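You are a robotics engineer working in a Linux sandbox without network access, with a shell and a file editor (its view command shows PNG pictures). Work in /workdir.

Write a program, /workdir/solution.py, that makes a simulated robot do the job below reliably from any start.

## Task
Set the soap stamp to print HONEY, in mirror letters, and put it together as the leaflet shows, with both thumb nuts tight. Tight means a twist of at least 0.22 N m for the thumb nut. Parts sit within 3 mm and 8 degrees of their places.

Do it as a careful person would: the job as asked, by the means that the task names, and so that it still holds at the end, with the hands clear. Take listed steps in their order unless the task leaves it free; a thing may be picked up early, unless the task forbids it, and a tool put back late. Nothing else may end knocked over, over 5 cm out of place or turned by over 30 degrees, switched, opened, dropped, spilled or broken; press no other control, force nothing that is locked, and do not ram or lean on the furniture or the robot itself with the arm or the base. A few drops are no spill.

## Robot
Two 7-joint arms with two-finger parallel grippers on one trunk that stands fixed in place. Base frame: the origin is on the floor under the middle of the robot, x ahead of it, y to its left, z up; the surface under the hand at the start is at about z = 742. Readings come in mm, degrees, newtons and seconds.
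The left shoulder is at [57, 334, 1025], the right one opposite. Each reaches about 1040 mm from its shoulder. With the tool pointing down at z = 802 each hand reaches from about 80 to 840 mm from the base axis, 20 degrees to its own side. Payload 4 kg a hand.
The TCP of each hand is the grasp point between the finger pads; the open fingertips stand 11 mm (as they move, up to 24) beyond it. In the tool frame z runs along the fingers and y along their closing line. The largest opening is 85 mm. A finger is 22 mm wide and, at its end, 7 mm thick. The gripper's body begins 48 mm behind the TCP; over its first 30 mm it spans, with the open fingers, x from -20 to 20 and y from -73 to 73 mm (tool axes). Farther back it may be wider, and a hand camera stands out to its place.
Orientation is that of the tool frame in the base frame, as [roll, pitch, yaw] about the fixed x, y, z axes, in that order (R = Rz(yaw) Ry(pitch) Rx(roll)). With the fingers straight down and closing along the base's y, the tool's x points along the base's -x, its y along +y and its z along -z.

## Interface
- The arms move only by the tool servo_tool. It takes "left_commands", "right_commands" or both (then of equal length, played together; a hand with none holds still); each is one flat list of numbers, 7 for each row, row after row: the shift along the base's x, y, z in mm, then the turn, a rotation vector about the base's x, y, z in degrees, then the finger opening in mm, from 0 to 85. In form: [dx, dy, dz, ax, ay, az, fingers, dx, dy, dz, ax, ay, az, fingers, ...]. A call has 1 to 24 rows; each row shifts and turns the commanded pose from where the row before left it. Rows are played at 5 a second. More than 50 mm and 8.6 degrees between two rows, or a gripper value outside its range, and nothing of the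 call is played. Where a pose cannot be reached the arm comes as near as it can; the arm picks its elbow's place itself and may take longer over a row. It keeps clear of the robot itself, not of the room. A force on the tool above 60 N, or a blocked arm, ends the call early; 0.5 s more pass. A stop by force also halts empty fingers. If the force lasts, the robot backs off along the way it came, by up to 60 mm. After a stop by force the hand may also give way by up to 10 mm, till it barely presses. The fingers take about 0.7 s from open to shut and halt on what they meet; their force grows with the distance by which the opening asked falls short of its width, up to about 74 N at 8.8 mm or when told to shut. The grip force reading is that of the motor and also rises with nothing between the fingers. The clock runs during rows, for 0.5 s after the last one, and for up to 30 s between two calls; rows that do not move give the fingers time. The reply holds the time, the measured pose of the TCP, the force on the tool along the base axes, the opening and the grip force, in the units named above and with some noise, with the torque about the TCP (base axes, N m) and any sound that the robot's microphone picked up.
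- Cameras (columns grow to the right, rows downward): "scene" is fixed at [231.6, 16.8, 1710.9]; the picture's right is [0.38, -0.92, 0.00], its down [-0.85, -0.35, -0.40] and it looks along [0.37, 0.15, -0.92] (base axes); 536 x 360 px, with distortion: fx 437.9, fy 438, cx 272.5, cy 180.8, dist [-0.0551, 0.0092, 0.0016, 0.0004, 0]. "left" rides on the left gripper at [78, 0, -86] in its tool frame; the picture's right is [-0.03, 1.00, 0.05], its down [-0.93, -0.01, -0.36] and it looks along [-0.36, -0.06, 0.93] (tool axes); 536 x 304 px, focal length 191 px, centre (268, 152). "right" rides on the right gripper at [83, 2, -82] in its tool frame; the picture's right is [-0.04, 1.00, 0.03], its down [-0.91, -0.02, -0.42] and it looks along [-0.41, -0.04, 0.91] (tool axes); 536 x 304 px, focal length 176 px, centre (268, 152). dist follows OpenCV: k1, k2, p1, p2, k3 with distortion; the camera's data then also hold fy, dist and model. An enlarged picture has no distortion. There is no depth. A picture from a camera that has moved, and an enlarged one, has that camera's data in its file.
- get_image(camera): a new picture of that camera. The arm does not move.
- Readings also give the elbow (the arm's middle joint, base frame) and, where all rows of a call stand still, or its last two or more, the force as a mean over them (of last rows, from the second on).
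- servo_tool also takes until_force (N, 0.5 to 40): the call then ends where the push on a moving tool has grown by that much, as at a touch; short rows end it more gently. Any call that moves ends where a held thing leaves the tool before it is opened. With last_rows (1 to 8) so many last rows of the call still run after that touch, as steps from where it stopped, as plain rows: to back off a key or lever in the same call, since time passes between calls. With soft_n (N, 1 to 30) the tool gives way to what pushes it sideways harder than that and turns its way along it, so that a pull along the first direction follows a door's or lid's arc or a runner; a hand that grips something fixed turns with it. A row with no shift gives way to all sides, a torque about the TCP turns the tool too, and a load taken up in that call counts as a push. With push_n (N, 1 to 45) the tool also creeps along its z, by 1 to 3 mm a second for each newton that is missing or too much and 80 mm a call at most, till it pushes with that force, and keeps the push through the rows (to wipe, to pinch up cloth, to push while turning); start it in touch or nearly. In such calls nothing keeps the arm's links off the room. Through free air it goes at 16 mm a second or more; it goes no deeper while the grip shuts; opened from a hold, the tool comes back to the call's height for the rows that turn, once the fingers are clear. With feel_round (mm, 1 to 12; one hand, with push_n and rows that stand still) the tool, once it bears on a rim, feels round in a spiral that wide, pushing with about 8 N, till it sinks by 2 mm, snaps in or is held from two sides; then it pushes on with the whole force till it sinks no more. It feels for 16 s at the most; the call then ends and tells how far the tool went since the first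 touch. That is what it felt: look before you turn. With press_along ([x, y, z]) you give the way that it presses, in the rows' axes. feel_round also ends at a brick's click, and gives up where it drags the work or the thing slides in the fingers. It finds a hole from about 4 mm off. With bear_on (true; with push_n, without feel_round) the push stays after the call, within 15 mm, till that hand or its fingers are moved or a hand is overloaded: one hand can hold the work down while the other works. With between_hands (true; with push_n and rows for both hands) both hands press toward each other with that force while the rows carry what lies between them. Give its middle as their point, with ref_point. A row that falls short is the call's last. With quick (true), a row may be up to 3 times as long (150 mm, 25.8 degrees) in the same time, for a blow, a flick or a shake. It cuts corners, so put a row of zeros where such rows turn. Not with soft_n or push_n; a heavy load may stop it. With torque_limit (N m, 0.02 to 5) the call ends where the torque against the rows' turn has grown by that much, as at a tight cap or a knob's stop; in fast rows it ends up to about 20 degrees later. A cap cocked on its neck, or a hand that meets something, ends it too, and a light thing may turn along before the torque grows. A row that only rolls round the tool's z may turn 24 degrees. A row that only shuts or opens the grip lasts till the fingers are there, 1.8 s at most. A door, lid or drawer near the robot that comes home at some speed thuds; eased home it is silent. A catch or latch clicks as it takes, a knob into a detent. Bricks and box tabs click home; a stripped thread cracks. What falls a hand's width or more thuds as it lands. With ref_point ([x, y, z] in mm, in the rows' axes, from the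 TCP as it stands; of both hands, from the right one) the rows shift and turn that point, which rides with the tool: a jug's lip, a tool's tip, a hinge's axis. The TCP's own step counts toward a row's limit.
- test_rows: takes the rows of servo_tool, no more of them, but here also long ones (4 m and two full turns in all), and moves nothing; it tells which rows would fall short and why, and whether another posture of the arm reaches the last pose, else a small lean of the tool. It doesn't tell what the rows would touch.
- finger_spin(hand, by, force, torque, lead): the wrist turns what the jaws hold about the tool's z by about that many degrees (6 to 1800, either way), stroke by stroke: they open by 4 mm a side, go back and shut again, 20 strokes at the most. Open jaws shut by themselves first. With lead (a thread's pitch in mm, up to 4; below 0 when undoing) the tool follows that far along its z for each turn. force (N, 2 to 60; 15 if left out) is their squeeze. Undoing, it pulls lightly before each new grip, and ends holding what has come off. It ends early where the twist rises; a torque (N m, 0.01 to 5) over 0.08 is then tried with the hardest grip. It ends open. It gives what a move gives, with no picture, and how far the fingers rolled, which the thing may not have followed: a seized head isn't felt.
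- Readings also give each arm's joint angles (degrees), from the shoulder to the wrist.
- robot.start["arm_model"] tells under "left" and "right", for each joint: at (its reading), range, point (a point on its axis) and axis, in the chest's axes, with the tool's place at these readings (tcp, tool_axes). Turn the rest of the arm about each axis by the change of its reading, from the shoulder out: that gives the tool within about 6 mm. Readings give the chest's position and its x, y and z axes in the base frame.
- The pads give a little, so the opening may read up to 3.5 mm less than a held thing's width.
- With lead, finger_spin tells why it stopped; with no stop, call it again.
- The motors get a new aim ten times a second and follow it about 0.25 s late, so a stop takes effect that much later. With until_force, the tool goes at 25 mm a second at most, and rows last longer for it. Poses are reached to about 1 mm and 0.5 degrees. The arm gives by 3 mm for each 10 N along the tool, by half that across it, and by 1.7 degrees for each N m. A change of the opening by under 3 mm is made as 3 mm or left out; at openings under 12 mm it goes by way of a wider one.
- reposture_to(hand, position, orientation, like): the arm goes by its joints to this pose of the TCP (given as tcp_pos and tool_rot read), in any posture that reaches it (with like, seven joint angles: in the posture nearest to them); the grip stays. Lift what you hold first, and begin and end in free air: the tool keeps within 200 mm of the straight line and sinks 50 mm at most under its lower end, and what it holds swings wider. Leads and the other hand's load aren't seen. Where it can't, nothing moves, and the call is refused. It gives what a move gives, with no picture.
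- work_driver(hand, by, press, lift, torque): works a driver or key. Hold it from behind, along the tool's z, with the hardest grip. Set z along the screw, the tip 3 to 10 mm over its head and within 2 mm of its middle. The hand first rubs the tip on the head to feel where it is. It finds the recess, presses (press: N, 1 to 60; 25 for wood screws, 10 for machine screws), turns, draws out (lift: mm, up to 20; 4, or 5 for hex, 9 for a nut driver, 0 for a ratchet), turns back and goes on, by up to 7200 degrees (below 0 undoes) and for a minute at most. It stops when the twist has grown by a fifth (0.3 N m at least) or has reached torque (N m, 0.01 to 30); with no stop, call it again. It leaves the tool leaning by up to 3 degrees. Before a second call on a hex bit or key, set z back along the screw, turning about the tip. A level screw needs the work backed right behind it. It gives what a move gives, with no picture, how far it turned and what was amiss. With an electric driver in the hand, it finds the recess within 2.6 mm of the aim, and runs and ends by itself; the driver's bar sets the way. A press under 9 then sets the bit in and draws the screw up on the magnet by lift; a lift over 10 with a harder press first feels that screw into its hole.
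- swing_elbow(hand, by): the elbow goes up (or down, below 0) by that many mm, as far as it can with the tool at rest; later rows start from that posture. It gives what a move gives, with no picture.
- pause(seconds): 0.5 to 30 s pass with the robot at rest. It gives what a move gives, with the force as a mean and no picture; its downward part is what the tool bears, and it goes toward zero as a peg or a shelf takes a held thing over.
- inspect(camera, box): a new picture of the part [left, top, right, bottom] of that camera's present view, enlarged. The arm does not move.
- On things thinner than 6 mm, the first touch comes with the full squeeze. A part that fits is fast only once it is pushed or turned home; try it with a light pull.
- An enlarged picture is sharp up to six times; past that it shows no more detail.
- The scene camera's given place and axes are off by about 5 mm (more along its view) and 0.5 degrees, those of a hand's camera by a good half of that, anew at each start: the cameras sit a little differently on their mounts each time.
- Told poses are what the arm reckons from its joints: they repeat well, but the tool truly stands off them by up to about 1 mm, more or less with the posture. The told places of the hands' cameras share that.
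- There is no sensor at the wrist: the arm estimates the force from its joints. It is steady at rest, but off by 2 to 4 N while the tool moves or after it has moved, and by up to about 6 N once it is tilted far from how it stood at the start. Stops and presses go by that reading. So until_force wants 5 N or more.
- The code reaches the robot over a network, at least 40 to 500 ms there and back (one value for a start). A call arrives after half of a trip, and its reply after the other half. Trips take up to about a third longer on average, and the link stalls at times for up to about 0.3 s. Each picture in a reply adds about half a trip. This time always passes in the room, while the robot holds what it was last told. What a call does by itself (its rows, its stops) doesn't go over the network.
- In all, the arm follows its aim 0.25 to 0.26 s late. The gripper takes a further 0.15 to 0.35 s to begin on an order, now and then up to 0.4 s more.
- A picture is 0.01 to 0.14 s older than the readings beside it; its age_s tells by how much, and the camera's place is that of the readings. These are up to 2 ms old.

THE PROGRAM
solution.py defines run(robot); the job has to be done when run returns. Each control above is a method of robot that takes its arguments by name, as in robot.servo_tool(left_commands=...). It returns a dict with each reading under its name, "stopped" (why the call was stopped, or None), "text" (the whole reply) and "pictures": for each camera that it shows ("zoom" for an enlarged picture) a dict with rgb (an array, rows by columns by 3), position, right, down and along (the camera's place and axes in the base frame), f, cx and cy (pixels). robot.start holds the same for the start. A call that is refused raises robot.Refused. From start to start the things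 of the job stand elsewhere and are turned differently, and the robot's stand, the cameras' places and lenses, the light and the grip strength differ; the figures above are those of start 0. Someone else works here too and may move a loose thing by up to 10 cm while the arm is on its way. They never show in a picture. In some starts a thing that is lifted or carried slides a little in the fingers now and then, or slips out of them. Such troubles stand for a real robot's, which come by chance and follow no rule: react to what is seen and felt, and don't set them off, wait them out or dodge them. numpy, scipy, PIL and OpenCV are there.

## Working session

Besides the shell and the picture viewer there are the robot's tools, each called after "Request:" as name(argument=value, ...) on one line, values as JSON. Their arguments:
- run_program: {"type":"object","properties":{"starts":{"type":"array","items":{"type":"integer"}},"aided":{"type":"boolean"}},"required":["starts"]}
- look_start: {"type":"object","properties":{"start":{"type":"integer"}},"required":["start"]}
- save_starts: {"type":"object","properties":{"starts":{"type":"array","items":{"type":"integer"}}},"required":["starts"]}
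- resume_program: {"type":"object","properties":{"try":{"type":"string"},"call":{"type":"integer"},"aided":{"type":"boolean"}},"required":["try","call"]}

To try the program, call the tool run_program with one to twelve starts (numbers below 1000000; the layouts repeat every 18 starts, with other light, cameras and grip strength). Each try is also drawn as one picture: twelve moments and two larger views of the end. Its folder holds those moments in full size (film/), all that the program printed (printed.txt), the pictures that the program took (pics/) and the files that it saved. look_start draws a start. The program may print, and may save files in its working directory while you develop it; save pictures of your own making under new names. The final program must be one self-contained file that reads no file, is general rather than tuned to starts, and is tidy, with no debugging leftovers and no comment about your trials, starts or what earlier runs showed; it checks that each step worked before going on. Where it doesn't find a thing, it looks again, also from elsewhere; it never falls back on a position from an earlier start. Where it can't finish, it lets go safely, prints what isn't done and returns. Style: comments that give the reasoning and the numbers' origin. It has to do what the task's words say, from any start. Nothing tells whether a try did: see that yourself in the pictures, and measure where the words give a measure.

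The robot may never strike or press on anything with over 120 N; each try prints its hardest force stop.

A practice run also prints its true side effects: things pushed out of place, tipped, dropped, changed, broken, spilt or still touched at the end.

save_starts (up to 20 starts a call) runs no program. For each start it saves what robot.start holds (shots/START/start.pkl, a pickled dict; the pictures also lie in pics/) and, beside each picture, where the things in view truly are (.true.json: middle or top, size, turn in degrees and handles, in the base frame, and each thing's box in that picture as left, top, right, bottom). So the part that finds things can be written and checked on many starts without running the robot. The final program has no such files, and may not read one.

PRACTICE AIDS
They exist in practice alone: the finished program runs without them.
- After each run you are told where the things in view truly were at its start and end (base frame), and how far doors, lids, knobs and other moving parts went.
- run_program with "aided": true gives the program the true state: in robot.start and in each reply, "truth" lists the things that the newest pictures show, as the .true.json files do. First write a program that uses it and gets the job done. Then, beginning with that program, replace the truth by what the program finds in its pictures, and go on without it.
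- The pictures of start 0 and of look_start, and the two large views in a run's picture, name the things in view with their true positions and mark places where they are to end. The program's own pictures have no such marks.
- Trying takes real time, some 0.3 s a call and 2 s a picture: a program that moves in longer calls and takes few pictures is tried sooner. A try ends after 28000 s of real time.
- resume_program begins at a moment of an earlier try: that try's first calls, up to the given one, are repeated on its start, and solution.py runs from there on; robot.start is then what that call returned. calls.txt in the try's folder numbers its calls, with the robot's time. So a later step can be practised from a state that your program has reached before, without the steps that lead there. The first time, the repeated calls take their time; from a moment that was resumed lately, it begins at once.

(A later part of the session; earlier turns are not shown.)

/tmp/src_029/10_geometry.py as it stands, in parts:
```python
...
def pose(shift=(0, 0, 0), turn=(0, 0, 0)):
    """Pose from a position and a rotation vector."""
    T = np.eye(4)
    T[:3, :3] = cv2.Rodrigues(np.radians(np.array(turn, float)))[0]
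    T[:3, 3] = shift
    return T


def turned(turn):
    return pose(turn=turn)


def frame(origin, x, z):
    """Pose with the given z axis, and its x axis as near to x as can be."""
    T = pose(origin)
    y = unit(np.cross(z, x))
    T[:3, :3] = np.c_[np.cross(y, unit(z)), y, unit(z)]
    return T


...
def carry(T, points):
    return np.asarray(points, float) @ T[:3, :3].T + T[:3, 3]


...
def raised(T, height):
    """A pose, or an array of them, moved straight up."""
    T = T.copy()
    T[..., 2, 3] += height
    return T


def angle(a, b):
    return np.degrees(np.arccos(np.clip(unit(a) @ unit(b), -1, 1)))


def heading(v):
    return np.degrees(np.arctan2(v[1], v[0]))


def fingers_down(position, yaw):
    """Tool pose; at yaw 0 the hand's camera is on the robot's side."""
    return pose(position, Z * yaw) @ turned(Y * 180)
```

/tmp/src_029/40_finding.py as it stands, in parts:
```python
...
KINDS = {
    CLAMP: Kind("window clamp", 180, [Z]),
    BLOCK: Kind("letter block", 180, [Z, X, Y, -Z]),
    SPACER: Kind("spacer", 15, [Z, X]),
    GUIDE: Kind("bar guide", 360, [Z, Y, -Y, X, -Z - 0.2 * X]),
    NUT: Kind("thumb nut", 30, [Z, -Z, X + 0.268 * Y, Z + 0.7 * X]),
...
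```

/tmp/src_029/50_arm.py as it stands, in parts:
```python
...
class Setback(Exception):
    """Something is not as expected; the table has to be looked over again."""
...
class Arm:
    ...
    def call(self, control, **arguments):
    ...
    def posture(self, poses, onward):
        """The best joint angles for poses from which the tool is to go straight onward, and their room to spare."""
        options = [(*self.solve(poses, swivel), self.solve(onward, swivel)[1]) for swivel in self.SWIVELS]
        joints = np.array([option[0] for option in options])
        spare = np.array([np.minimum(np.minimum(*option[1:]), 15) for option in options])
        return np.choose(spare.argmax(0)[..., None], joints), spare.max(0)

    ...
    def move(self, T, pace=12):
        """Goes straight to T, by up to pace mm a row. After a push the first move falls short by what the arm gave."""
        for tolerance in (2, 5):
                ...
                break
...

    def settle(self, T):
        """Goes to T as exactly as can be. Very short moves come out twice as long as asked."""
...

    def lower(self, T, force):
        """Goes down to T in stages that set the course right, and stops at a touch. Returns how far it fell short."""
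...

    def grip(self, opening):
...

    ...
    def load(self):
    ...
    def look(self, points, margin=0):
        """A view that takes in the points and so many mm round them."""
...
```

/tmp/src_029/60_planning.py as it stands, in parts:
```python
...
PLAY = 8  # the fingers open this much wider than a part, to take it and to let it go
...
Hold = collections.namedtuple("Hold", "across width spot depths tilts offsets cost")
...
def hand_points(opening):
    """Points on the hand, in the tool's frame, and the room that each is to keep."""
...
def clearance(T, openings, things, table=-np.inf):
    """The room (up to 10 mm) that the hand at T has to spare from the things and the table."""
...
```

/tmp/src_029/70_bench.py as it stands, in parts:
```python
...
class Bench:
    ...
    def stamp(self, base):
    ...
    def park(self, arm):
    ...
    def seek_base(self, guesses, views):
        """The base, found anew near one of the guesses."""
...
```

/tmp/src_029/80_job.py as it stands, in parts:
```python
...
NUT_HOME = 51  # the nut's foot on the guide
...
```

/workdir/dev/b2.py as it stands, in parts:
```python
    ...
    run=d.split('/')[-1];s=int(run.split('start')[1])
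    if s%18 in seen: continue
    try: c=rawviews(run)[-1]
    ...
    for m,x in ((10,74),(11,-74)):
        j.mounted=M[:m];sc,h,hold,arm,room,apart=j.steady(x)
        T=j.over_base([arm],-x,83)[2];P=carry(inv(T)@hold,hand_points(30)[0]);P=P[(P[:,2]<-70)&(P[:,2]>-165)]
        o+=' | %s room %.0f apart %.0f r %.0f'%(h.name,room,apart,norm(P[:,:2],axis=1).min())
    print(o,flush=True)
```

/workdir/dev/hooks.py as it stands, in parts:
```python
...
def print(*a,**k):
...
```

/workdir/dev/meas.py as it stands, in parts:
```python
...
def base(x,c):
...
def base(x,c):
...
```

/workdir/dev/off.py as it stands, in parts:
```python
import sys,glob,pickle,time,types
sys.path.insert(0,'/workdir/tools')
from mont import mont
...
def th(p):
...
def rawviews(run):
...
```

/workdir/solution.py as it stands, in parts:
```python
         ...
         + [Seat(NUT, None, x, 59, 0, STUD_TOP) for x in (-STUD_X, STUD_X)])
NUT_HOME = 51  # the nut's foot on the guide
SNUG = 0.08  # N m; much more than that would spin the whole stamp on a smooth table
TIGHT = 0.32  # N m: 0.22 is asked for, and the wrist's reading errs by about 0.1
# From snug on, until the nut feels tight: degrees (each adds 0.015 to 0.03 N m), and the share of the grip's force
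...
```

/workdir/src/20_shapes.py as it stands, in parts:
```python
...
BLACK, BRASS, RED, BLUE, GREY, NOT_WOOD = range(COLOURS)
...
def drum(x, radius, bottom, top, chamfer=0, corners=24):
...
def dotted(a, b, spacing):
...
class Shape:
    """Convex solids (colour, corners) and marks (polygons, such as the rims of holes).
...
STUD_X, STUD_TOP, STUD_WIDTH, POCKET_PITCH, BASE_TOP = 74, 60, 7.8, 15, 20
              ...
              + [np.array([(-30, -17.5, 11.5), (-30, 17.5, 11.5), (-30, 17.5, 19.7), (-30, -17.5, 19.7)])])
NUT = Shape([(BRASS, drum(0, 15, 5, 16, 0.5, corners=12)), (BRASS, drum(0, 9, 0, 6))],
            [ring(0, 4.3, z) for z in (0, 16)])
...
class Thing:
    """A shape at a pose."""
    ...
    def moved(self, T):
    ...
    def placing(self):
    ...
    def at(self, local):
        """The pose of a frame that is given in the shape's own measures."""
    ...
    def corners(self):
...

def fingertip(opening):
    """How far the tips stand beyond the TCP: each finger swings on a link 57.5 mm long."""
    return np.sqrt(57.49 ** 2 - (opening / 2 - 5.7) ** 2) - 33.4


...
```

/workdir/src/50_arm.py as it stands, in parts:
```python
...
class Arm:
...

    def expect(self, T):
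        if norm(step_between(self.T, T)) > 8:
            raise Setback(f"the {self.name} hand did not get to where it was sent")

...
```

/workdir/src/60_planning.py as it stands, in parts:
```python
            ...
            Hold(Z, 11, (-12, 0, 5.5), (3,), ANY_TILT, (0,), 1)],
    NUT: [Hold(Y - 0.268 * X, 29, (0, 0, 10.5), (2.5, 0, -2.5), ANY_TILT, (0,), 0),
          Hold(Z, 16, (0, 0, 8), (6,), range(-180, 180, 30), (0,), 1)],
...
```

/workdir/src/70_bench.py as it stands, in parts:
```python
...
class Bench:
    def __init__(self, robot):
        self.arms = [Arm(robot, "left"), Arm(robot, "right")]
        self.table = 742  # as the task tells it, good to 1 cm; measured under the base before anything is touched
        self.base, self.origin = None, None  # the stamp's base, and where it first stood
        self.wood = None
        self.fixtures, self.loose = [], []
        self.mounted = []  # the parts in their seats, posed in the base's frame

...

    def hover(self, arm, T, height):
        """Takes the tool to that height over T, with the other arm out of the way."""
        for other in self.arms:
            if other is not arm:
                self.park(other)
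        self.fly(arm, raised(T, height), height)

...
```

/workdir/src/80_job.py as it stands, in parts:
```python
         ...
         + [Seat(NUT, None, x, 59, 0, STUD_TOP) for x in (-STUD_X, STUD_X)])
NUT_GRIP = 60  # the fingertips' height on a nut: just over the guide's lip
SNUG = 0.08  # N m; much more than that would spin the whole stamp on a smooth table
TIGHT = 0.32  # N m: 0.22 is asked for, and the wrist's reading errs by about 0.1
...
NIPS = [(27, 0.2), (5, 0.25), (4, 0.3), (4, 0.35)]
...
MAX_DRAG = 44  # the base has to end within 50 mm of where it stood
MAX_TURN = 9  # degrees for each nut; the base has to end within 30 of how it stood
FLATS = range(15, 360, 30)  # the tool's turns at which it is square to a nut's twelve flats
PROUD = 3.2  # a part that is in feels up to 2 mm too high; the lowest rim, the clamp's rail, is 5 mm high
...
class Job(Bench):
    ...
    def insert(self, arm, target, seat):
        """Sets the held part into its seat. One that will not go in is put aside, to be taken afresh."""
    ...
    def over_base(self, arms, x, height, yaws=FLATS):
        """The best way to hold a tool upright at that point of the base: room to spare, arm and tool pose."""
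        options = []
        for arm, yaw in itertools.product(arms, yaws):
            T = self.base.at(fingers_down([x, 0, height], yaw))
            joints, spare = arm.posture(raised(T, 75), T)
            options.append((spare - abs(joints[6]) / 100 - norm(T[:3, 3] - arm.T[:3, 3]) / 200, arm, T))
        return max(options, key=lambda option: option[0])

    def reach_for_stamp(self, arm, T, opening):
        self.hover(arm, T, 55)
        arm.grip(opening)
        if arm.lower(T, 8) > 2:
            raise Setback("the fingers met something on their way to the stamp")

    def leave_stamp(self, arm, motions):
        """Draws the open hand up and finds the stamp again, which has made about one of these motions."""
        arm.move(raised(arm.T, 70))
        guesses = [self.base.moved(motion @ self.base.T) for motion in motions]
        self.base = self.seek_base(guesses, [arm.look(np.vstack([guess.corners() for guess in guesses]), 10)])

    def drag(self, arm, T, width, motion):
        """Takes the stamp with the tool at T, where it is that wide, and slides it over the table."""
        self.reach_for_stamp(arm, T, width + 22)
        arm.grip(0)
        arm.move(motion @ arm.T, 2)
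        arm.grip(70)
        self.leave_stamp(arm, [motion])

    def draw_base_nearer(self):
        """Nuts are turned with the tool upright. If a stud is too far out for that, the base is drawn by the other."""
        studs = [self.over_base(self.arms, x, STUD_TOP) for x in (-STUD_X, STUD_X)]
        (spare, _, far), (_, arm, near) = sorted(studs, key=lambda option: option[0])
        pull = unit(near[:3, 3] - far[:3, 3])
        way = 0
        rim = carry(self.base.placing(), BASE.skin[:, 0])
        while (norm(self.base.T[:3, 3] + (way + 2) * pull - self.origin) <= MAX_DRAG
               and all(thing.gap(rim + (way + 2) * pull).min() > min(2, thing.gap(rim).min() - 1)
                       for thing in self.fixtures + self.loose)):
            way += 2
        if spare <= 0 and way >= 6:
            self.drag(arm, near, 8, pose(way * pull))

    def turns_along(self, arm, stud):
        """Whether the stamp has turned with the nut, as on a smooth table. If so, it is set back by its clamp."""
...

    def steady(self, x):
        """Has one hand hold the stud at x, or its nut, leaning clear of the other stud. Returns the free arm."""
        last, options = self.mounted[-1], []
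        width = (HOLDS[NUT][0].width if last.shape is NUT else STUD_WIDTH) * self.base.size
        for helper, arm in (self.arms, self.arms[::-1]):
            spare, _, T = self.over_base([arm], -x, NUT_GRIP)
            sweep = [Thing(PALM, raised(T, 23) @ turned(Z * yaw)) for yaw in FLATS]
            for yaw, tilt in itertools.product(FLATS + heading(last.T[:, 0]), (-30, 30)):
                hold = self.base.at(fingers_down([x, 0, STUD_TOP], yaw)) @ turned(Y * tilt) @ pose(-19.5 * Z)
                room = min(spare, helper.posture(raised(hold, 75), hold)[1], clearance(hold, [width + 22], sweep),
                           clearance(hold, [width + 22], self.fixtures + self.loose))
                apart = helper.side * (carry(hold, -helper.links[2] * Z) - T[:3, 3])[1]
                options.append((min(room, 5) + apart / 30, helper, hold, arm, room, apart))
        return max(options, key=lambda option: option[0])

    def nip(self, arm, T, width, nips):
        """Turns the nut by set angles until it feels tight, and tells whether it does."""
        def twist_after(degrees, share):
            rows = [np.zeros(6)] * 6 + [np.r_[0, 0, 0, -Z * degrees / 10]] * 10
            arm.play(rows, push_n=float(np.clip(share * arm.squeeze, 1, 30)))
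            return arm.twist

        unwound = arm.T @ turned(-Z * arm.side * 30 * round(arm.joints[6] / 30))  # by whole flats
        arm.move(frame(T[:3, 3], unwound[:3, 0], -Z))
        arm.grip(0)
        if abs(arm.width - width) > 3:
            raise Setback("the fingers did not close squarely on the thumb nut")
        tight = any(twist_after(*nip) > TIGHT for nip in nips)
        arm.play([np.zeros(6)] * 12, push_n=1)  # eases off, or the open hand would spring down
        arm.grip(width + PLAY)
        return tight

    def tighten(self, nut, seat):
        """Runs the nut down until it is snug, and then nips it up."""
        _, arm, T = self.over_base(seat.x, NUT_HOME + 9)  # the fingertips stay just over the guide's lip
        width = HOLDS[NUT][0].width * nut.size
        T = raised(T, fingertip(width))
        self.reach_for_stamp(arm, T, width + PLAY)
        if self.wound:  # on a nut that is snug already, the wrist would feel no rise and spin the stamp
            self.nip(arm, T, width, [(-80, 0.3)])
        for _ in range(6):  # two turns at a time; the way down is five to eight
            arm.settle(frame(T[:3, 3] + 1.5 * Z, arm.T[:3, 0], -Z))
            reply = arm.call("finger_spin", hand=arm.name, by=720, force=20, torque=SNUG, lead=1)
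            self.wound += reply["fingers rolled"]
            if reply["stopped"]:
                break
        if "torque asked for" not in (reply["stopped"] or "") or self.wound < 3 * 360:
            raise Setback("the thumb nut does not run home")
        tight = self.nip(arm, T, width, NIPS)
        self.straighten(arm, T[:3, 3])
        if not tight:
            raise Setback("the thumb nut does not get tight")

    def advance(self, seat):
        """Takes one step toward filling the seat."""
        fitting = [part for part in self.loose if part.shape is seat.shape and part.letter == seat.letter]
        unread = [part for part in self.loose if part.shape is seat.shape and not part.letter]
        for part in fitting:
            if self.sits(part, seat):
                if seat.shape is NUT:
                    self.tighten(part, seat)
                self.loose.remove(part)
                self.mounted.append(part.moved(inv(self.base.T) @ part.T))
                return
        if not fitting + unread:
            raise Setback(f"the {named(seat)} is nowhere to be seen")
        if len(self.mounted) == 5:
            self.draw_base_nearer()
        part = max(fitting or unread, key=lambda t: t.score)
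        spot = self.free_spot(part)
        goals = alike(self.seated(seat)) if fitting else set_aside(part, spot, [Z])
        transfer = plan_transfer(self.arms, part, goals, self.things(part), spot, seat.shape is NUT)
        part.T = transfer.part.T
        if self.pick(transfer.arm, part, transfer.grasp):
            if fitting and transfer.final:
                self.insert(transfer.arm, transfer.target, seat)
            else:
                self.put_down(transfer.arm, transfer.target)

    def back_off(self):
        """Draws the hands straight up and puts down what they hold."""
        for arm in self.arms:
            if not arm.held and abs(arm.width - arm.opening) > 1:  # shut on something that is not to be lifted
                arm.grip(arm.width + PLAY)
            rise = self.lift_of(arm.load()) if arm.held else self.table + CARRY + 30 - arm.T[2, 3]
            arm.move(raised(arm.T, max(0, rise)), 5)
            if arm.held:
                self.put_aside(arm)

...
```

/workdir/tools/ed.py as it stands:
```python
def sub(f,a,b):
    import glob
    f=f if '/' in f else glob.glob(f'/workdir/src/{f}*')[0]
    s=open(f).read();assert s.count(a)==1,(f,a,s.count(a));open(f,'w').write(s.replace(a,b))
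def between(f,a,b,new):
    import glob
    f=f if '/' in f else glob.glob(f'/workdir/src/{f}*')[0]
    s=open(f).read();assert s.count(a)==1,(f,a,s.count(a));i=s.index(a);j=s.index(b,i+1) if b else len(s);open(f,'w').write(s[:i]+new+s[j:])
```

```bash
cd /workdir && python - <<'E'
import sys
sys.path.insert(0,'/workdir/tools')
from ed import *
between('80','    def reach_for_stamp(self','    def drag(self','''    def reach_for_stamp(self, arm, T, opening):
        self.hover(arm, T, 55)
        arm.grip(opening)
        if arm.lower(T, 8) > 2:
            raise Setback("the fingers met something on their way to the stamp")

    def leave_stamp(self, arm, motions):
        """Takes the hands off the stamp and finds it again, after about one of these motions."""
        arm.move(raised(arm.T, 70))
        self.back_off()
        self.make_way(arm)
        guesses = [self.base.moved(motion @ self.base.T) for motion in motions]
        self.base = self.seek_base(guesses, [arm.look(np.vstack([guess.corners() for guess in guesses]), 10)])

''')
sub('80','self.drag(arm, near, 8, pose','self.drag(arm, near, STUD_WIDTH, pose')
between('80','    def steady(self','    def nip(self','''    def steady(self, x):
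        """Has a hand hold the stud at x, or its nut, leaning clear of the other stud. Returns the arms left free."""
        last, options = self.mounted[-1], []
        width, depth = np.multiply((NUT_WIDTH, 0) if last.shape is NUT else (STUD_WIDTH, 3), self.base.size)
        for helper, arm in (self.arms, self.arms[::-1]):
            spare, _, T = self.over_base([arm], -x, NUT_GRIP)
            obstacles = [Thing(SWEEP, T)] + self.fixtures + self.loose
            for yaw, tilt in itertools.product(FLATS + heading(last.T[:, 0]), (-40, -25, 25, 40)):
                hold = self.base.at(fingers_down([x, 0, STUD_TOP], yaw)) @ turned(Y * tilt)
                hold = hold @ pose(Z * (depth - fingertip(width)))
                room = min(spare, helper.posture(raised(hold, 75), hold)[1], clearance(hold, [width + PLAY], obstacles))
                apart = helper.side * (carry(hold, -helper.links[2] * Z) - T[:3, 3])[1]  # the wrists, left to right
                if room > 0:
                    options.append((min(room, 5) + apart / 30 - abs(tilt) / 6, helper, hold, arm))
        if not options:
            return self.arms
        _, helper, hold, arm = max(options, key=lambda option: option[0])
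        self.reach_for_stamp(helper, hold, width + PLAY)
        helper.grip(width - 3)  # lightly, lest the pads turn a nut
        self.helper = helper
        return [arm]

''')
between('80','    def tighten(self','    def advance(self','''    def screw_down(self, arms, nut, seat):
        """Runs the nut down until it is snug, and nips it up. Tells if it felt tight, and if the stamp gave way."""
        _, arm, T = self.over_base(arms, seat.x, NUT_GRIP)
        width = NUT_WIDTH * nut.size
        T = raised(T, fingertip(width))
        self.reach_for_stamp(arm, T, width + PLAY)
        if self.wound:  # on a nut that is snug already, the wrist would feel no rise and spin the stamp
            self.nip(arm, T, width, [(-80, 0.3)])
        for _ in range(6):  # two turns at a time; the way down is five to eight
            arm.settle(frame(T[:3, 3] + 1.5 * Z, arm.T[:3, 0], -Z))
            reply = arm.call("finger_spin", hand=arm.name, by=720, force=20, torque=SNUG, lead=1)
            self.wound += reply["fingers rolled"]
            if reply["stopped"]:
                break
        if "torque asked for" not in (reply["stopped"] or "") or self.wound < 3 * 360:
            raise Setback("the thumb nut does not run home")
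        tight = self.nip(arm, T, width, NIPS)
        nut.T = frame(carry(self.base.placing(), [seat.x, 0, NUT_HOME]), arm.T[:3, 0], Z) @ turned(Z * FLATS[0])
        return tight, self.turns_along(arm, T[:3, 3])

    def tighten(self, nut, seat):
        tight, gave_way = self.screw_down(self.arms, nut, seat)
        if gave_way:  # then the nut is only as tight as the table's hold allowed
            tight, _ = self.screw_down(self.steady(-seat.x), nut, seat)
        if not tight:
            raise Setback("the thumb nut does not get tight")

''')
sub('80','''NUT_GRIP = 60  # the fingertips' height on a nut: just over the guide's lip
''','''NUT_HOME = 51  # the nut's foot on the guide
NUT_GRIP = 60  # the fingertips that turn a nut stay just over the guide's lip
''')
sub('80','''MAX_TURN = 9  # degrees for each nut; the base has to end within 30 of how it stood
FLATS = range(15, 360, 30)''','''MAX_TURN = 4  # degrees of a nip that may be lost by the stamp turning along
FLATS = np.arange(15, 360, 30)''')
sub('80','''        """Draws the hands straight up and puts down what they hold."""
        for arm in self.arms:
''','''        """Draws the hands straight up, the one that leans under the other last, and puts down what they carry."""
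        arms, self.helper = sorted(self.arms, key=lambda arm: arm is self.helper), None
        for arm in arms:
''')
sub('70','''        """Takes the tool to that height over T, with the other arm out of the way."""
        for other in self.arms:
            if other is not arm:
                self.park(other)
''','''        """Takes the tool to that height over T."""
        self.make_way(arm)
''')
sub('70','''    def hover(self''','''    def make_way(self, arm):
        for other in self.arms:
            if other not in (arm, self.helper):
                self.park(other)

    def hover(self''')
sub('70','''        self.table = 742''','''        self.helper = None  # the arm that is holding the stamp still
        self.table = 742''')
sub('20','''

def fingertip(''','''# All that a hand sweeps as it turns about its fingertips, and 15 mm more.
SWEEP = Shape([(BLACK, drum(0, 120, -200, -85)), (BLACK, drum(0, 85, -390, -55))], spacing=50)


def fingertip(''')
sub('20','''NUT = Shape(''','''NUT_WIDTH = 29  # across its flats
NUT = Shape(''')
sub('60','Hold(Y - 0.268 * X, 29,','Hold(Y - 0.268 * X, NUT_WIDTH,')
s=open('dev/b2.py').read()
a=s.index('        j.mounted=M[:m]');b=s.index('    print(o,')
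s=s[:a]+'''        j.mounted=M[:m];got=[];j.reach_for_stamp=lambda *a:got.append(a);Arm.grip=lambda *a:None
        free=j.steady(x)
        if not got: o+=' | NONE';continue
        h,hold,w=got[0];sp,_,T=j.over_base(free,-x,83);P=carry(inv(T)@hold,hand_points(30)[0]);P=P[(P[:,2]<-70)&(P[:,2]>-165)]
        o+=' | %s tilt %.0f sp %.0f/%.0f apart %.0f r %.0f cl %.1f'%(h.name,angle(hold[:3,2],-Z),sp,h.posture(raised(hold,75),hold)[1],h.side*(carry(hold,-h.links[2]*Z)-T[:3,3])[1],norm(P[:,:2],axis=1).min(),clearance(hold,[w],j.stamp(j.base)[:11]))
'''+s[b:]
open('dev/b2.py','w').write(s)
E
awk 'length>120' src/*.py; python dev/b2.py | sort -n; python - <<'E'
import pickle
for r in ('029_start21','029_start46'):
    st,log=pickle.load(open(f'/workdir/runs/{r}/rec.pkl','rb'))
    print([(n,x[h+'_gripper_width'],x[h+'_grasp_force']) for n,name,k,x in log for h in ('left','right') if x[h+'_gripper_width']<10 and x[h+'_grasp_force']>30])
E
```

```text
 0 020_start36 base [566.6 136.1 772.6] y-101.3 | right tilt 25 sp 14/15 apart 287 r 141 cl 3.5 | left tilt 25 sp 14/15 apart 288 r 142 cl 6.9
 1 020_start37 base [629.8   1.6 781.5] y-155.8 | right tilt 25 sp -9/15 apart 195 r 143 cl 3.5 | left tilt 25 sp 13/1 apart 197 r 143 cl 7.5
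 2 022_start38 base [552.    1.5 760. ] y-162.6 | right tilt 25 sp 14/9 apart 119 r 130 cl 2.9 | left tilt 40 sp 13/15 apart 231 r 150 cl 4.0
 3 029_start21 base [629.9   9.3 768.2] y-19.8 | NONE | left tilt 40 sp -3/15 apart 240 r 148 cl 4.2
 4 028_start40 base [575.1 112.  776.6] y-33.8 | right tilt 40 sp 14/15 apart 288 r 151 cl 1.4 | left tilt 40 sp 3/15 apart 288 r 153 cl 4.2
 5 028_start41 base [650.8 107.2 771.5] y-150.3 | right tilt 40 sp 14/15 apart 275 r 150 cl 1.4 | left tilt 40 sp 13/12 apart 276 r 151 cl 4.3
 6 028_start42 base [624.5  66.6 773.4] y-51.4 | right tilt 40 sp 14/15 apart 324 r 153 cl 1.5 | left tilt 40 sp 6/15 apart 325 r 154 cl 4.3
 7 027_start43 base [583.  107.9 774.4] y-168.5 | right tilt 25 sp 14/15 apart 148 r 139 cl 3.5 | left tilt 25 sp 13/15 apart 147 r 140 cl 7.2
 8 027_start44 base [618.2 146.9 769.5] y-31.3 | right tilt 40 sp 12/14 apart 279 r 149 cl 1.3 | right tilt 40 sp 12/15 apart -22 r 150 cl 4.0
 9 028_start45 base [580.8  56.1 774.1] y-174.3 | right tilt 25 sp 13/15 apart 123 r 140 cl 3.5 | left tilt 25 sp 13/9 apart 126 r 140 cl 7.3
10 029_start46 base [631.9  96.8 773.1] y-174.3 | right tilt 40 sp 13/15 apart 179 r 157 cl 1.7 | NONE
11 029_start47 base [589.4 105.4 772.6] y-129.2 | right tilt 40 sp 14/15 apart 319 r 147 cl 1.2 | left tilt 40 sp 13/15 apart 320 r 149 cl 4.1
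12 029_start48 base [668.6 131.2 771.7] y-96.5 | right tilt 25 sp 14/15 apart 292 r 146 cl 3.5 | NONE
13 029_start49 base [ 634.4 -138.2  771.8] y-176.5 | left tilt 25 sp 13/15 apart 83 r 137 cl 3.5 | NONE
14 029_start50 base [602.4  92.4 775. ] y-7.8 | NONE | right tilt 40 sp 14/15 apart 124 r 153 cl 4.4
15 016_start51 base [540.8  79.1 777.8] y-30.6 | right tilt 40 sp 12/15 apart 279 r 153 cl 1.5 | left tilt 25 sp 13/4 apart 201 r 132 cl 6.5
16 012_start16 base [586.1  59.2 771.7] y-157.3 | right tilt 40 sp 13/15 apart 251 r 150 cl 1.4 | left tilt 40 sp 13/15 apart 252 r 151 cl 4.2
17 022_start35 base [686.6 215.  763.6] y-41.0 | NONE | right tilt 40 sp 1/15 apart -91 r 138 cl 5.1
[(703, 7.0, 59.3), (704, 7.0, 59.9)]
[(1155, 7.5, 68.1), (1156, 7.5, 67.5), (1157, 7.5, 66.9)]
```

```bash
cd /workdir && cat > dev/b3.py <<'E'
exec(open('/workdir/dev/off.py').read())
for run,m,x in (('027_start39',10,74),('027_start39',11,-74),('029_start46',11,-74),('029_start48',11,-74),('029_start49',11,-74),('029_start50',10,74),('022_start35',10,74),('022_start35',11,-74),('027_start44',11,-74)):
    s=int(run.split('start')[1]);c=rawviews(run)[-1]
    j=Job(types.SimpleNamespace(start=pickle.load(open(f'/workdir/shots/{s}/start.pkl','rb'))))
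    T=[th(p) for p in c['things']];j.table=c['table'];j.base=T[0];M=[t.moved(inv(j.base.T)@t.T) for t in T[1:12]]
    j.fixtures=[t for t in T[12:] if t.shape not in KINDS];j.loose=[]
    j.arms[0].wall=j.fixtures[0].corners()[:,1].max()+240
    print(run,m,'work',j.base.at(pose([-x,0,0]))[:2,3],'hold',j.base.at(pose([x,0,0]))[:2,3])
    for helper,arm in (j.arms,j.arms[::-1]):
        sp,_,T=j.over_base([arm],-x,60);o=[]
        for yaw,tilt in itertools.product(FLATS,(-55,-40,-25,-15,15,25,40,55)):
            hold=j.base.at(fingers_down([x,0,60],yaw))@turned(Y*tilt)@pose(-22*Z)
            a=helper.posture(raised(hold,75),hold)[1];b=clearance(hold,[25],[Thing(SWEEP,T)]);cc=clearance(hold,[25],j.fixtures)
            ap=helper.side*(carry(hold,-helper.links[2]*Z)-T[:3,3])[1]
            o.append((min(a,b,cc),'y%d t%d sp%.0f sw%.0f fx%.0f ap%.0f'%(yaw,tilt,a,b,cc,ap)))
        print('   helper',helper.name,'worker %.0f'%sp,[t for _,t in sorted(o,reverse=True)[:3]])
print(helper.links)
E
python dev/b3.py
```

```text
027_start39 10 work [553.47  -8.98] hold [690.16 -15.88]
   helper left worker 13 ['y75 t55 sp10 sw6 fx10 ap252', 'y255 t-55 sp10 sw6 fx10 ap252', 'y75 t40 sp12 sw-10 fx10 ap196']
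   helper right worker 14 ['y105 t-55 sp15 sw6 fx10 ap272', 'y285 t55 sp15 sw5 fx10 ap272', 'y105 t-40 sp15 sw-10 fx10 ap215']
027_start39 11 work [690.16 -15.88] hold [553.47  -8.98]
   helper left worker 6 ['y45 t-55 sp15 sw10 fx10 ap-175', 'y45 t-40 sp15 sw10 fx10 ap-136', 'y345 t-40 sp13 sw10 fx10 ap72']
   helper right worker -16 ['y345 t-40 sp15 sw10 fx10 ap-72', 'y315 t-55 sp15 sw10 fx10 ap-208', 'y315 t-40 sp15 sw10 fx10 ap-165']
029_start46 11 work [558.1   89.42] hold [705.65 104.25]
   helper left worker 13 ['y75 t-55 sp15 sw10 fx10 ap283', 'y255 t55 sp15 sw10 fx10 ap283', 'y75 t-40 sp15 sw-7 fx10 ap225']
   helper right worker 13 ['y255 t-55 sp15 sw-11 fx10 ap253', 'y75 t55 sp15 sw-13 fx10 ap253', 'y285 t-55 sp-14 sw10 fx10 ap239']
029_start48 11 work [659.82  54.27] hold [677.41 208.2 ]
   helper left worker -3 ['y45 t-55 sp15 sw10 fx10 ap366', 'y45 t-40 sp15 sw10 fx10 ap321', 'y345 t-40 sp15 sw10 fx10 ap352']
   helper right worker 13 ['y105 t-55 sp15 sw-6 fx10 ap-114', 'y285 t55 sp15 sw-7 fx10 ap-114', 'y255 t55 sp-14 sw10 fx10 ap-254']
029_start49 11 work [ 558.86 -142.82] hold [ 709.92 -133.54]
   helper left worker 13 ['y75 t-55 sp-4 sw10 fx10 ap275', 'y255 t55 sp-4 sw10 fx10 ap275', 'y105 t-55 sp15 sw-9 fx10 ap267']
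   helper right worker 13 ['y285 t-40 sp5 sw-5 fx10 ap193', 'y105 t40 sp5 sw-5 fx10 ap193', 'y255 t-55 sp15 sw-9 fx10 ap257']
029_start50 10 work [530.37 102.28] hold [674.5   82.45]
   helper left worker 13 ['y75 t55 sp9 sw8 fx10 ap230', 'y255 t-55 sp9 sw8 fx10 ap230', 'y75 t40 sp15 sw-9 fx10 ap177']
   helper right worker 14 ['y285 t55 sp15 sw9 fx10 ap289', 'y105 t-55 sp15 sw8 fx10 ap289', 'y285 t40 sp15 sw-8 fx10 ap231']
022_start35 10 work [628.24 265.87] hold [745.04 164.21]
   helper left worker -17 ['y285 t55 sp15 sw10 fx10 ap-346', 'y105 t-55 sp15 sw10 fx10 ap-346', 'y105 t-40 sp15 sw-2 fx10 ap-293']
   helper right worker 14 ['y285 t55 sp15 sw10 fx10 ap346', 'y105 t-55 sp15 sw10 fx10 ap346', 'y105 t-40 sp15 sw-2 fx10 ap293']
022_start35 11 work [745.04 164.21] hold [628.24 265.87]
   helper left worker -16 ['y75 t-55 sp15 sw10 fx10 ap-50', 'y345 t-55 sp15 sw10 fx10 ap327', 'y345 t-40 sp15 sw10 fx10 ap278']
   helper right worker 7 ['y75 t-55 sp15 sw10 fx10 ap50', 'y45 t-55 sp15 sw10 fx10 ap-83', 'y45 t-40 sp15 sw10 fx10 ap-87']
027_start44 11 work [677.58 110.74] hold [558.77 183.1 ]
   helper left worker -16 ['y315 t-55 sp15 sw10 fx10 ap336', 'y315 t-40 sp15 sw10 fx10 ap279', 'y135 t55 sp15 sw10 fx10 ap336']
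   helper right worker 12 ['y45 t-40 sp15 sw10 fx10 ap-22', 'y15 t-40 sp15 sw10 fx10 ap-132', 'y15 t-25 sp15 sw7 fx10 ap-112']
[420.76 314.48 309.5 ]
```

```bash
cd /workdir && python - <<'E'
import sys
sys.path.insert(0,'/workdir/tools')
from ed import *
between('80','    def steady(self','    def nip(self','''    def holds_on_stud(self, x):
        """Leaning tool poses with the pads' lower corners on the stud at x, or on its nut; and the width there."""
        last = self.mounted[-1]
        width, height = (NUT_WIDTH, STUD_TOP + 2) if last.shape is NUT else (STUD_WIDTH, STUD_TOP - 2.5)
        return [self.base.at(fingers_down([x, 0, height], yaw)) @ turned(Y * tilt)
                @ pose([6 * np.sign(tilt), 0, 5 - fingertip(width)])
                for yaw in FLATS + heading(last.T[:, 0]) for tilt in (-55, -40, 40, 55)], width * self.base.size

    def steady(self, x):
        """Has a hand hold the stud at x, out of the way of the other at the other stud. Returns that one, if any."""
        (holds, width), options = self.holds_on_stud(x), []
        for helper, arm in (self.arms, self.arms[::-1]):
            spare, _, T = self.over_base([arm], -x, NUT_GRIP)
            for hold in holds:
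                room = min(spare, helper.posture(raised(hold, 75), hold)[1],
                           clearance(hold, [width + PLAY], [Thing(SWEEP, T)] + self.fixtures + self.loose))
                apart = distance.cdist(arm.line_to(T), helper.line_to(hold)).min()
                if room > 0 and apart > 130:  # an arm's thickness
                    options.append((room + min(apart, 220) / 10 - hold[2, 2], helper, hold, arm))
        if not options:
            return None
        _, helper, hold, arm = max(options, key=lambda option: option[0])
        self.reach_for_stamp(helper, hold, width + PLAY)
        helper.grip(width - 3)  # lightly, lest the pads turn a nut
        self.helper = helper
        return arm

''')
sub('80','''        if gave_way:  # then the nut is only as tight as the table's hold allowed
            tight, _ = self.screw_down(self.steady(-seat.x), nut, seat)
''','''        if gave_way and (arm := self.steady(-seat.x)):
            tight, _ = self.screw_down([arm], nut, seat)
''')
sub('80','''    def tighten(self, nut, seat):
''','''    def tighten(self, nut, seat):
        """A stamp that gives way limits the twist, so the nut is then done over with the other hand's help."""
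''')
sub('50','''    def expect(self, T):''','''    def line_to(self, T):
        """Points from the shoulder to the wrist, as seen from above, with the tool at T."""
        return dotted(self.shoulder, carry(T, -self.links[2] * Z), 20)[:, :2]

    def expect(self, T):''')
s=open('dev/b2.py').read()
s=s.replace('j.over_base(free,','j.over_base([free],').replace("h.side*(carry(hold,-h.links[2]*Z)-T[:3,3])[1]","distance.cdist(free.line_to(T),h.line_to(hold)).min()").replace("    if s%18 in seen: continue","    if s%18 in seen or s==21: continue")
open('dev/b2.py','w').write(s)
E
awk 'length>120' src/*.py; python dev/b2.py | sort -n
```

```text
 0 020_start36 base [566.6 136.1 772.6] y-101.3 | right tilt 40 sp 14/15 apart 309 r 155 cl 1.7 | left tilt 40 sp 14/15 apart 323 r 165 cl 6.9
 1 020_start37 base [629.8   1.6 781.5] y-155.8 | right tilt 40 sp -9/6 apart 313 r 139 cl 2.0 | left tilt 55 sp 13/15 apart 337 r 148 cl 2.1
 2 022_start38 base [552.    1.5 760. ] y-162.6 | right tilt 55 sp 14/15 apart 334 r 145 cl 1.1 | left tilt 55 sp 13/15 apart 308 r 168 cl 5.7
 3 027_start39 base [621.8 -12.4 768.3] y-2.9 | right tilt 55 sp 14/15 apart 287 r 143 cl 1.0 | left tilt 40 sp 2/15 apart 221 r 152 cl 5.6
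 4 028_start40 base [575.1 112.  776.6] y-33.8 | right tilt 55 sp 14/15 apart 374 r 170 cl 1.3 | left tilt 40 sp 3/15 apart 329 r 146 cl 6.0
 5 028_start41 base [650.8 107.2 771.5] y-150.3 | right tilt 40 sp 14/15 apart 290 r 156 cl 1.2 | left tilt 40 sp 13/13 apart 272 r 145 cl 6.0
 6 028_start42 base [624.5  66.6 773.4] y-51.4 | right tilt 40 sp 14/15 apart 330 r 148 cl 1.4 | left tilt 40 sp 6/15 apart 329 r 148 cl 6.3
 7 027_start43 base [583.  107.9 774.4] y-168.5 | right tilt 40 sp 14/15 apart 287 r 158 cl 1.8 | left tilt 55 sp 13/15 apart 284 r 160 cl 2.4
 8 027_start44 base [618.2 146.9 769.5] y-31.3 | right tilt 55 sp 12/15 apart 372 r 168 cl 1.1 | right tilt 55 sp 12/15 apart 217 r 145 cl 1.2
 9 028_start45 base [580.8  56.1 774.1] y-174.3 | right tilt 55 sp 13/15 apart 341 r 161 cl 1.9 | left tilt 55 sp 13/15 apart 285 r 160 cl 1.9
10 029_start46 base [631.9  96.8 773.1] y-174.3 | right tilt 40 sp 13/15 apart 265 r 153 cl 1.6 | left tilt 55 sp 13/15 apart 272 r 139 cl 1.5
11 029_start47 base [589.4 105.4 772.6] y-129.2 | right tilt 40 sp 14/15 apart 299 r 153 cl 1.1 | left tilt 40 sp 13/15 apart 296 r 153 cl 5.7
12 029_start48 base [668.6 131.2 771.7] y-96.5 | right tilt 40 sp 14/15 apart 363 r 136 cl 1.9 | NONE
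13 029_start49 base [ 634.4 -138.2  771.8] y-176.5 | left tilt 40 sp 13/15 apart 219 r 156 cl 1.7 | NONE
14 029_start50 base [602.4  92.4 775. ] y-7.8 | left tilt 55 sp 13/11 apart 233 r 137 cl 1.4 | right tilt 40 sp 14/15 apart 230 r 144 cl 6.4
15 016_start51 base [540.8  79.1 777.8] y-30.6 | right tilt 40 sp 12/15 apart 318 r 148 cl 1.4 | left tilt 55 sp 13/15 apart 356 r 140 cl 3.3
16 012_start16 base [586.1  59.2 771.7] y-157.3 | right tilt 40 sp 13/15 apart 313 r 145 cl 1.2 | left tilt 55 sp 13/15 apart 305 r 169 cl 5.8
17 022_start35 base [686.6 215.  763.6] y-41.0 | right tilt 55 sp 14/15 apart 345 r 160 cl 1.9 | NONE
```

```bash
cd /workdir && python - <<'E'
import sys
sys.path.insert(0,'/workdir/tools')
from ed import *
sub('80','''            options.append((spare - abs(joints[6]) / 100 - norm(T[:3, 3] - arm.T[:3, 3]) / 200, arm, T))
        return max(options, key=lambda option: option[0])
''','''            options.append((spare - abs(joints[6]) / 100 - norm(T[:3, 3] - arm.T[:3, 3]) / 200, arm, T))
        return max(options, key=lambda option: option[0])
''')
sub('80','''min(spare, helper.posture(raised(hold, 75), hold)[1],''','''min(spare + 5, helper.posture(raised(hold, 55), hold)[1],''')
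sub('80','''for tilt in (-55, -40, 40, 55)]''','''for tilt in (-56, -48, -40, 40, 48, 56)]''')
E
python dev/b2.py | sort -n | cut -c1-16,50-
```

```text
 0 020_start36 b right tilt 40 sp 14/15 apart 309 r 155 cl 1.7 | left tilt 40 sp 14/15 apart 323 r 165 cl 6.9
 1 020_start37 b right tilt 40 sp -9/6 apart 313 r 139 cl 2.0 | left tilt 56 sp 13/15 apart 340 r 150 cl 2.1
 2 022_start38 b right tilt 56 sp 14/15 apart 337 r 146 cl 1.1 | left tilt 48 sp 13/15 apart 292 r 157 cl 5.8
 3 027_start39 bight tilt 56 sp 14/15 apart 290 r 144 cl 1.0 | left tilt 40 sp 2/15 apart 221 r 152 cl 5.6
 4 028_start40 bright tilt 48 sp 14/15 apart 352 r 159 cl 1.3 | left tilt 48 sp 3/15 apart 360 r 134 cl 6.0
 5 028_start41 b right tilt 40 sp 14/15 apart 290 r 156 cl 1.2 | left tilt 48 sp 13/9 apart 295 r 158 cl 5.9
 6 028_start42 bright tilt 40 sp 14/15 apart 330 r 148 cl 1.4 | left tilt 40 sp 6/15 apart 329 r 148 cl 6.3
 7 027_start43 b right tilt 40 sp 14/15 apart 287 r 158 cl 1.8 | left tilt 40 sp 13/7 apart 222 r 158 cl 7.2
 8 027_start44 bright tilt 48 sp 12/15 apart 349 r 157 cl 1.2 | right tilt 56 sp 12/14 apart 220 r 132 cl 1.2
 9 028_start45 b right tilt 56 sp 13/15 apart 344 r 162 cl 1.9 | left tilt 56 sp 13/15 apart 288 r 161 cl 1.9
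10 029_start46 b right tilt 40 sp 13/15 apart 265 r 153 cl 1.6 | left tilt 56 sp 13/15 apart 275 r 140 cl 1.5
11 029_start47 b right tilt 40 sp 14/15 apart 299 r 153 cl 1.1 | left tilt 40 sp 13/15 apart 296 r 153 cl 5.7
12 029_start48 bright tilt 40 sp 14/15 apart 363 r 136 cl 1.9 | left tilt 40 sp -15/15 apart 339 r 170 cl 7.3
13 029_start49 b5 | left tilt 40 sp 13/15 apart 219 r 156 cl 1.7 | NONE
14 029_start50 beft tilt 56 sp 13/10 apart 235 r 138 cl 1.4 | right tilt 48 sp 14/13 apart 260 r 160 cl 6.3
15 016_start51 bright tilt 40 sp 12/15 apart 318 r 148 cl 1.4 | left tilt 56 sp 13/15 apart 359 r 142 cl 3.3
16 012_start16 b right tilt 48 sp 13/11 apart 347 r 133 cl 1.2 | left tilt 48 sp 13/15 apart 289 r 158 cl 5.9
17 022_start35 bright tilt 56 sp 14/15 apart 348 r 161 cl 1.9 | right tilt 56 sp 1/15 apart 132 r 162 cl 2.6
```

```bash
cd /workdir && python - <<'E'
import sys
sys.path.insert(0,'/workdir/tools')
from ed import *
between('80','''                room = min(spare + 5''','''        if not options:''','''                room = min(spare, clearance(hold, [width], [Thing(SWEEP, T)])) + 6  # both have that much in hand
                room = min(room, helper.posture(raised(hold, 55), hold)[1],
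                           clearance(hold, [width + PLAY], self.fixtures + self.loose))
                apart = distance.cdist(arm.line_to(T), helper.line_to(hold)).min()
                if room > 0 and apart > 180:  # an arm is 130 mm thick
                    options.append((room + min(apart, 220) / 10 - hold[2, 2], helper, hold, arm))
''')
E
sed -i 's/self.fixtures + self.loose))$/self.fixtures + self.loose))/' src/80_job.py
python dev/b2.py | sort -n | sed 's/base \[[^|]*//'
echo 'MAX_TURN=-1' > dev/force.py; ./mk.sh dev/force.py; python -m pyflakes solution.py 2>/dev/null | head; sed -n '/def over_base/,/def advance/p' src/80_job.py
```

```text
 0 020_start36 | right tilt 40 sp 14/15 apart 360 r 131 cl 1.7 | left tilt 40 sp 14/15 apart 323 r 165 cl 6.9
 1 020_start37 | right tilt 40 sp -9/15 apart 332 r 136 cl 2.0 | left tilt 56 sp 13/15 apart 340 r 150 cl 2.1
 2 022_start38 | right tilt 56 sp 14/15 apart 337 r 131 cl 1.1 | left tilt 40 sp 13/15 apart 270 r 143 cl 5.8
 3 027_start39 | right tilt 56 sp 14/15 apart 290 r 144 cl 1.0 | left tilt 40 sp 2/14 apart 274 r 141 cl 5.6
 4 028_start40 | right tilt 40 sp 14/15 apart 322 r 146 cl 1.2 | left tilt 40 sp 3/15 apart 329 r 146 cl 6.0
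 5 028_start41 | right tilt 40 sp 14/15 apart 290 r 156 cl 1.2 | left tilt 40 sp 13/13 apart 272 r 145 cl 6.0
 6 028_start42 | right tilt 40 sp 14/15 apart 330 r 148 cl 1.4 | left tilt 40 sp 6/15 apart 329 r 148 cl 6.3
 7 027_start43 | right tilt 40 sp 14/15 apart 287 r 132 cl 1.8 | left tilt 56 sp 13/15 apart 287 r 161 cl 2.3
 8 027_start44 | right tilt 40 sp 12/14 apart 320 r 144 cl 1.1 | right tilt 56 sp 12/14 apart 220 r 132 cl 1.2
 9 028_start45 | right tilt 56 sp 13/15 apart 344 r 162 cl 1.9 | left tilt 56 sp 13/15 apart 288 r 161 cl 1.9
10 029_start46 | right tilt 40 sp 13/15 apart 265 r 153 cl 1.6 | left tilt 56 sp 13/15 apart 275 r 140 cl 1.5
11 029_start47 | right tilt 40 sp 14/15 apart 299 r 153 cl 1.1 | left tilt 40 sp 13/15 apart 296 r 153 cl 5.7
12 029_start48 | right tilt 40 sp 14/15 apart 363 r 136 cl 1.9 | left tilt 40 sp -15/15 apart 339 r 170 cl 7.3
13 029_start49 | left tilt 40 sp 13/15 apart 219 r 156 cl 1.7 | right tilt 48 sp 13/1 apart 215 r 129 cl 2.9
14 029_start50 | left tilt 56 sp 13/10 apart 235 r 138 cl 1.4 | right tilt 40 sp 14/15 apart 230 r 144 cl 6.4
15 016_start51 | right tilt 40 sp 12/15 apart 318 r 148 cl 1.4 | left tilt 56 sp 13/15 apart 359 r 142 cl 3.3
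16 012_start16 | right tilt 40 sp 13/15 apart 313 r 145 cl 1.2 | left tilt 40 sp 13/15 apart 267 r 144 cl 5.9
17 022_start35 | right tilt 56 sp 14/15 apart 348 r 161 cl 1.9 | NONE
    def over_base(self, arms, x, height, yaws=FLATS):
        """The best way to hold a tool upright at that point of the base: room to spare, arm and tool pose."""
        options = []
        for arm, yaw in itertools.product(arms, yaws):
            T = self.base.at(fingers_down([x, 0, height], yaw))
            joints, spare = arm.posture(raised(T, 75), T)
            options.append((spare - abs(joints[6]) / 100 - norm(T[:3, 3] - arm.T[:3, 3]) / 200, arm, T))
        return max(options, key=lambda option: option[0])

    def reach_for_stamp(self, arm, T, opening):
        self.hover(arm, T, 55)
        arm.grip(opening)
        if arm.lower(T, 8) > 2:
            raise Setback("the fingers met something on their way to the stamp")

    def leave_stamp(self, arm, motions):
        """Takes the hands off the stamp and finds it again, after about one of these motions."""
        arm.move(raised(arm.T, 70))
        self.back_off()
        self.make_way(arm)
        guesses = [self.base.moved(motion @ self.base.T) for motion in motions]
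        self.base = self.seek_base(guesses, [arm.look(np.vstack([guess.corners() for guess in guesses]), 10)])

    def drag(self, arm, T, width, motion):
        """Takes the stamp with the tool at T, where it is that wide, and slides it over the table."""
        self.reach_for_stamp(arm, T, width + 22)
        arm.grip(0)
        arm.move(motion @ arm.T, 2)
        arm.grip(70)
        self.leave_stamp(arm, [motion])

    def draw_base_nearer(self):
        """Nuts are turned with the tool upright. If a stud is too far out for that, the base is drawn by the other."""
        studs = [self.over_base(self.arms, x, STUD_TOP) for x in (-STUD_X, STUD_X)]
        (spare, _, far), (_, arm, near) = sorted(studs, key=lambda option: option[0])
        pull = unit(near[:3, 3] - far[:3, 3])
        way = 0
        rim = carry(self.base.placing(), BASE.skin[:, 0])
        while (norm(self.base.T[:3, 3] + (way + 2) * pull - self.origin) <= MAX_DRAG
               and all(thing.gap(rim + (way + 2) * pull).min() > min(2, thing.gap(rim).min() - 1)
                       for thing in self.fixtures + self.loose)):
            way += 2
        if spare <= 0 and way >= 6:
            self.drag(arm, near, STUD_WIDTH, pose(way * pull))

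    def turns_along(self, arm, stud):
        """Whether the stamp has turned with the nut, as on a smooth table. If so, it is set back by its clamp."""
        before = self.base.T
        self.leave_stamp(arm, [pose(stud, -Z * turn) @ pose(-stud) for turn in (0, 11, 22)])
        if angle(before[:3, 0], self.base.T[:3, 0]) < MAX_TURN:
            return False
        width = HOLDS[CLAMP][0].width * self.base.size
        _, arm, T = self.over_base(self.arms, 0, BASE_TOP + 10, (0, 180))  # the fingertips reach 3 mm under the clamp
        self.drag(arm, raised(T, fingertip(width)), width, before @ inv(self.base.T))
        return True

    def holds_on_stud(self, x):
        """Leaning tool poses with the pads' lower corners on the stud at x, or on its nut; and the width there."""
        last = self.mounted[-1]
        width, height = (NUT_WIDTH, STUD_TOP + 2) if last.shape is NUT else (STUD_WIDTH, STUD_TOP - 2.5)
        return [self.base.at(fingers_down([x, 0, height], yaw)) @ turned(Y * tilt)
                @ pose([6 * np.sign(tilt), 0, 5 - fingertip(width)])
                for yaw in FLATS + heading(last.T[:, 0]) for tilt in (-56, -48, -40, 40, 48, 56)], width * self.base.size

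    def steady(self, x):
        """Has a hand hold the stud at x, out of the way of the other at the other stud. Returns that one, if any."""
        (holds, width), options = self.holds_on_stud(x), []
        for helper, arm in (self.arms, self.arms[::-1]):
            spare, _, T = self.over_base([arm], -x, NUT_GRIP)
            for hold in holds:
                room = min(spare, clearance(hold, [width], [Thing(SWEEP, T)])) + 6  # both have that much in hand
                room = min(room, helper.posture(raised(hold, 55), hold)[1],
                           clearance(hold, [width + PLAY], self.fixtures + self.loose))
                apart = distance.cdist(arm.line_to(T), helper.line_to(hold)).min()
                if room > 0 and apart > 180:  # an arm is 130 mm thick
                    options.append((room + min(apart, 220) / 10 - hold[2, 2], helper, hold, arm))
        if not options:
            return None
        _, helper, hold, arm = max(options, key=lambda option: option[0])
        self.reach_for_stamp(helper, hold, width + PLAY)
        helper.grip(width - 3)  # lightly, lest the pads turn a nut
        self.helper = helper
        return arm

    def nip(self, arm, T, width, nips):
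        """Turns the nut by set angles until it feels tight, and tells whether it does."""
        def twist_after(degrees, share):
            rows = [np.zeros(6)] * 6 + [np.r_[0, 0, 0, -Z * degrees / 10]] * 10
            arm.play(rows, push_n=float(np.clip(share * arm.squeeze, 1, 30)))
            return arm.twist

        unwound = arm.T @ turned(-Z * arm.side * 30 * round(arm.joints[6] / 30))  # by whole flats
        arm.move(frame(T[:3, 3], unwound[:3, 0], -Z))
        arm.grip(0)
        if abs(arm.width - width) > 3:
            raise Setback("the fingers did not close squarely on the thumb nut")
        tight = any(twist_after(*nip) > TIGHT for nip in nips)
        arm.play([np.zeros(6)] * 12, push_n=1)  # eases off, or the open hand would spring down
        arm.grip(width + PLAY)
        return tight

    def screw_down(self, arms, nut, seat):
        """Runs the nut down until it is snug, and nips it up. Tells if it felt tight, and if the stamp gave way."""
        _, arm, T = self.over_base(arms, seat.x, NUT_GRIP)
        width = NUT_WIDTH * nut.size
        T = raised(T, fingertip(width))
        self.reach_for_stamp(arm, T, width + PLAY)
        if self.wound:  # on a nut that is snug already, the wrist would feel no rise and spin the stamp
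            self.nip(arm, T, width, [(-80, 0.3)])
        for _ in range(6):  # two turns at a time; the way down is five to eight
            arm.settle(frame(T[:3, 3] + 1.5 * Z, arm.T[:3, 0], -Z))
            reply = arm.call("finger_spin", hand=arm.name, by=720, force=20, torque=SNUG, lead=1)
            self.wound += reply["fingers rolled"]
            if reply["stopped"]:
                break
        if "torque asked for" not in (reply["stopped"] or "") or self.wound < 3 * 360:
            raise Setback("the thumb nut does not run home")
        tight = self.nip(arm, T, width, NIPS)
        nut.T = frame(carry(self.base.placing(), [seat.x, 0, NUT_HOME]), arm.T[:3, 0], Z) @ turned(Z * FLATS[0])
        return tight, self.turns_along(arm, T[:3, 3])

    def tighten(self, nut, seat):
        """A stamp that gives way limits the twist, so the nut is then done over with the other hand's help."""
        tight, gave_way = self.screw_down(self.arms, nut, seat)
        if gave_way and (arm := self.steady(-seat.x)):
            tight, _ = self.screw_down([arm], nut, seat)
        if not tight:
            raise Setback("the thumb nut does not get tight")

    def advance(self, seat):
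```

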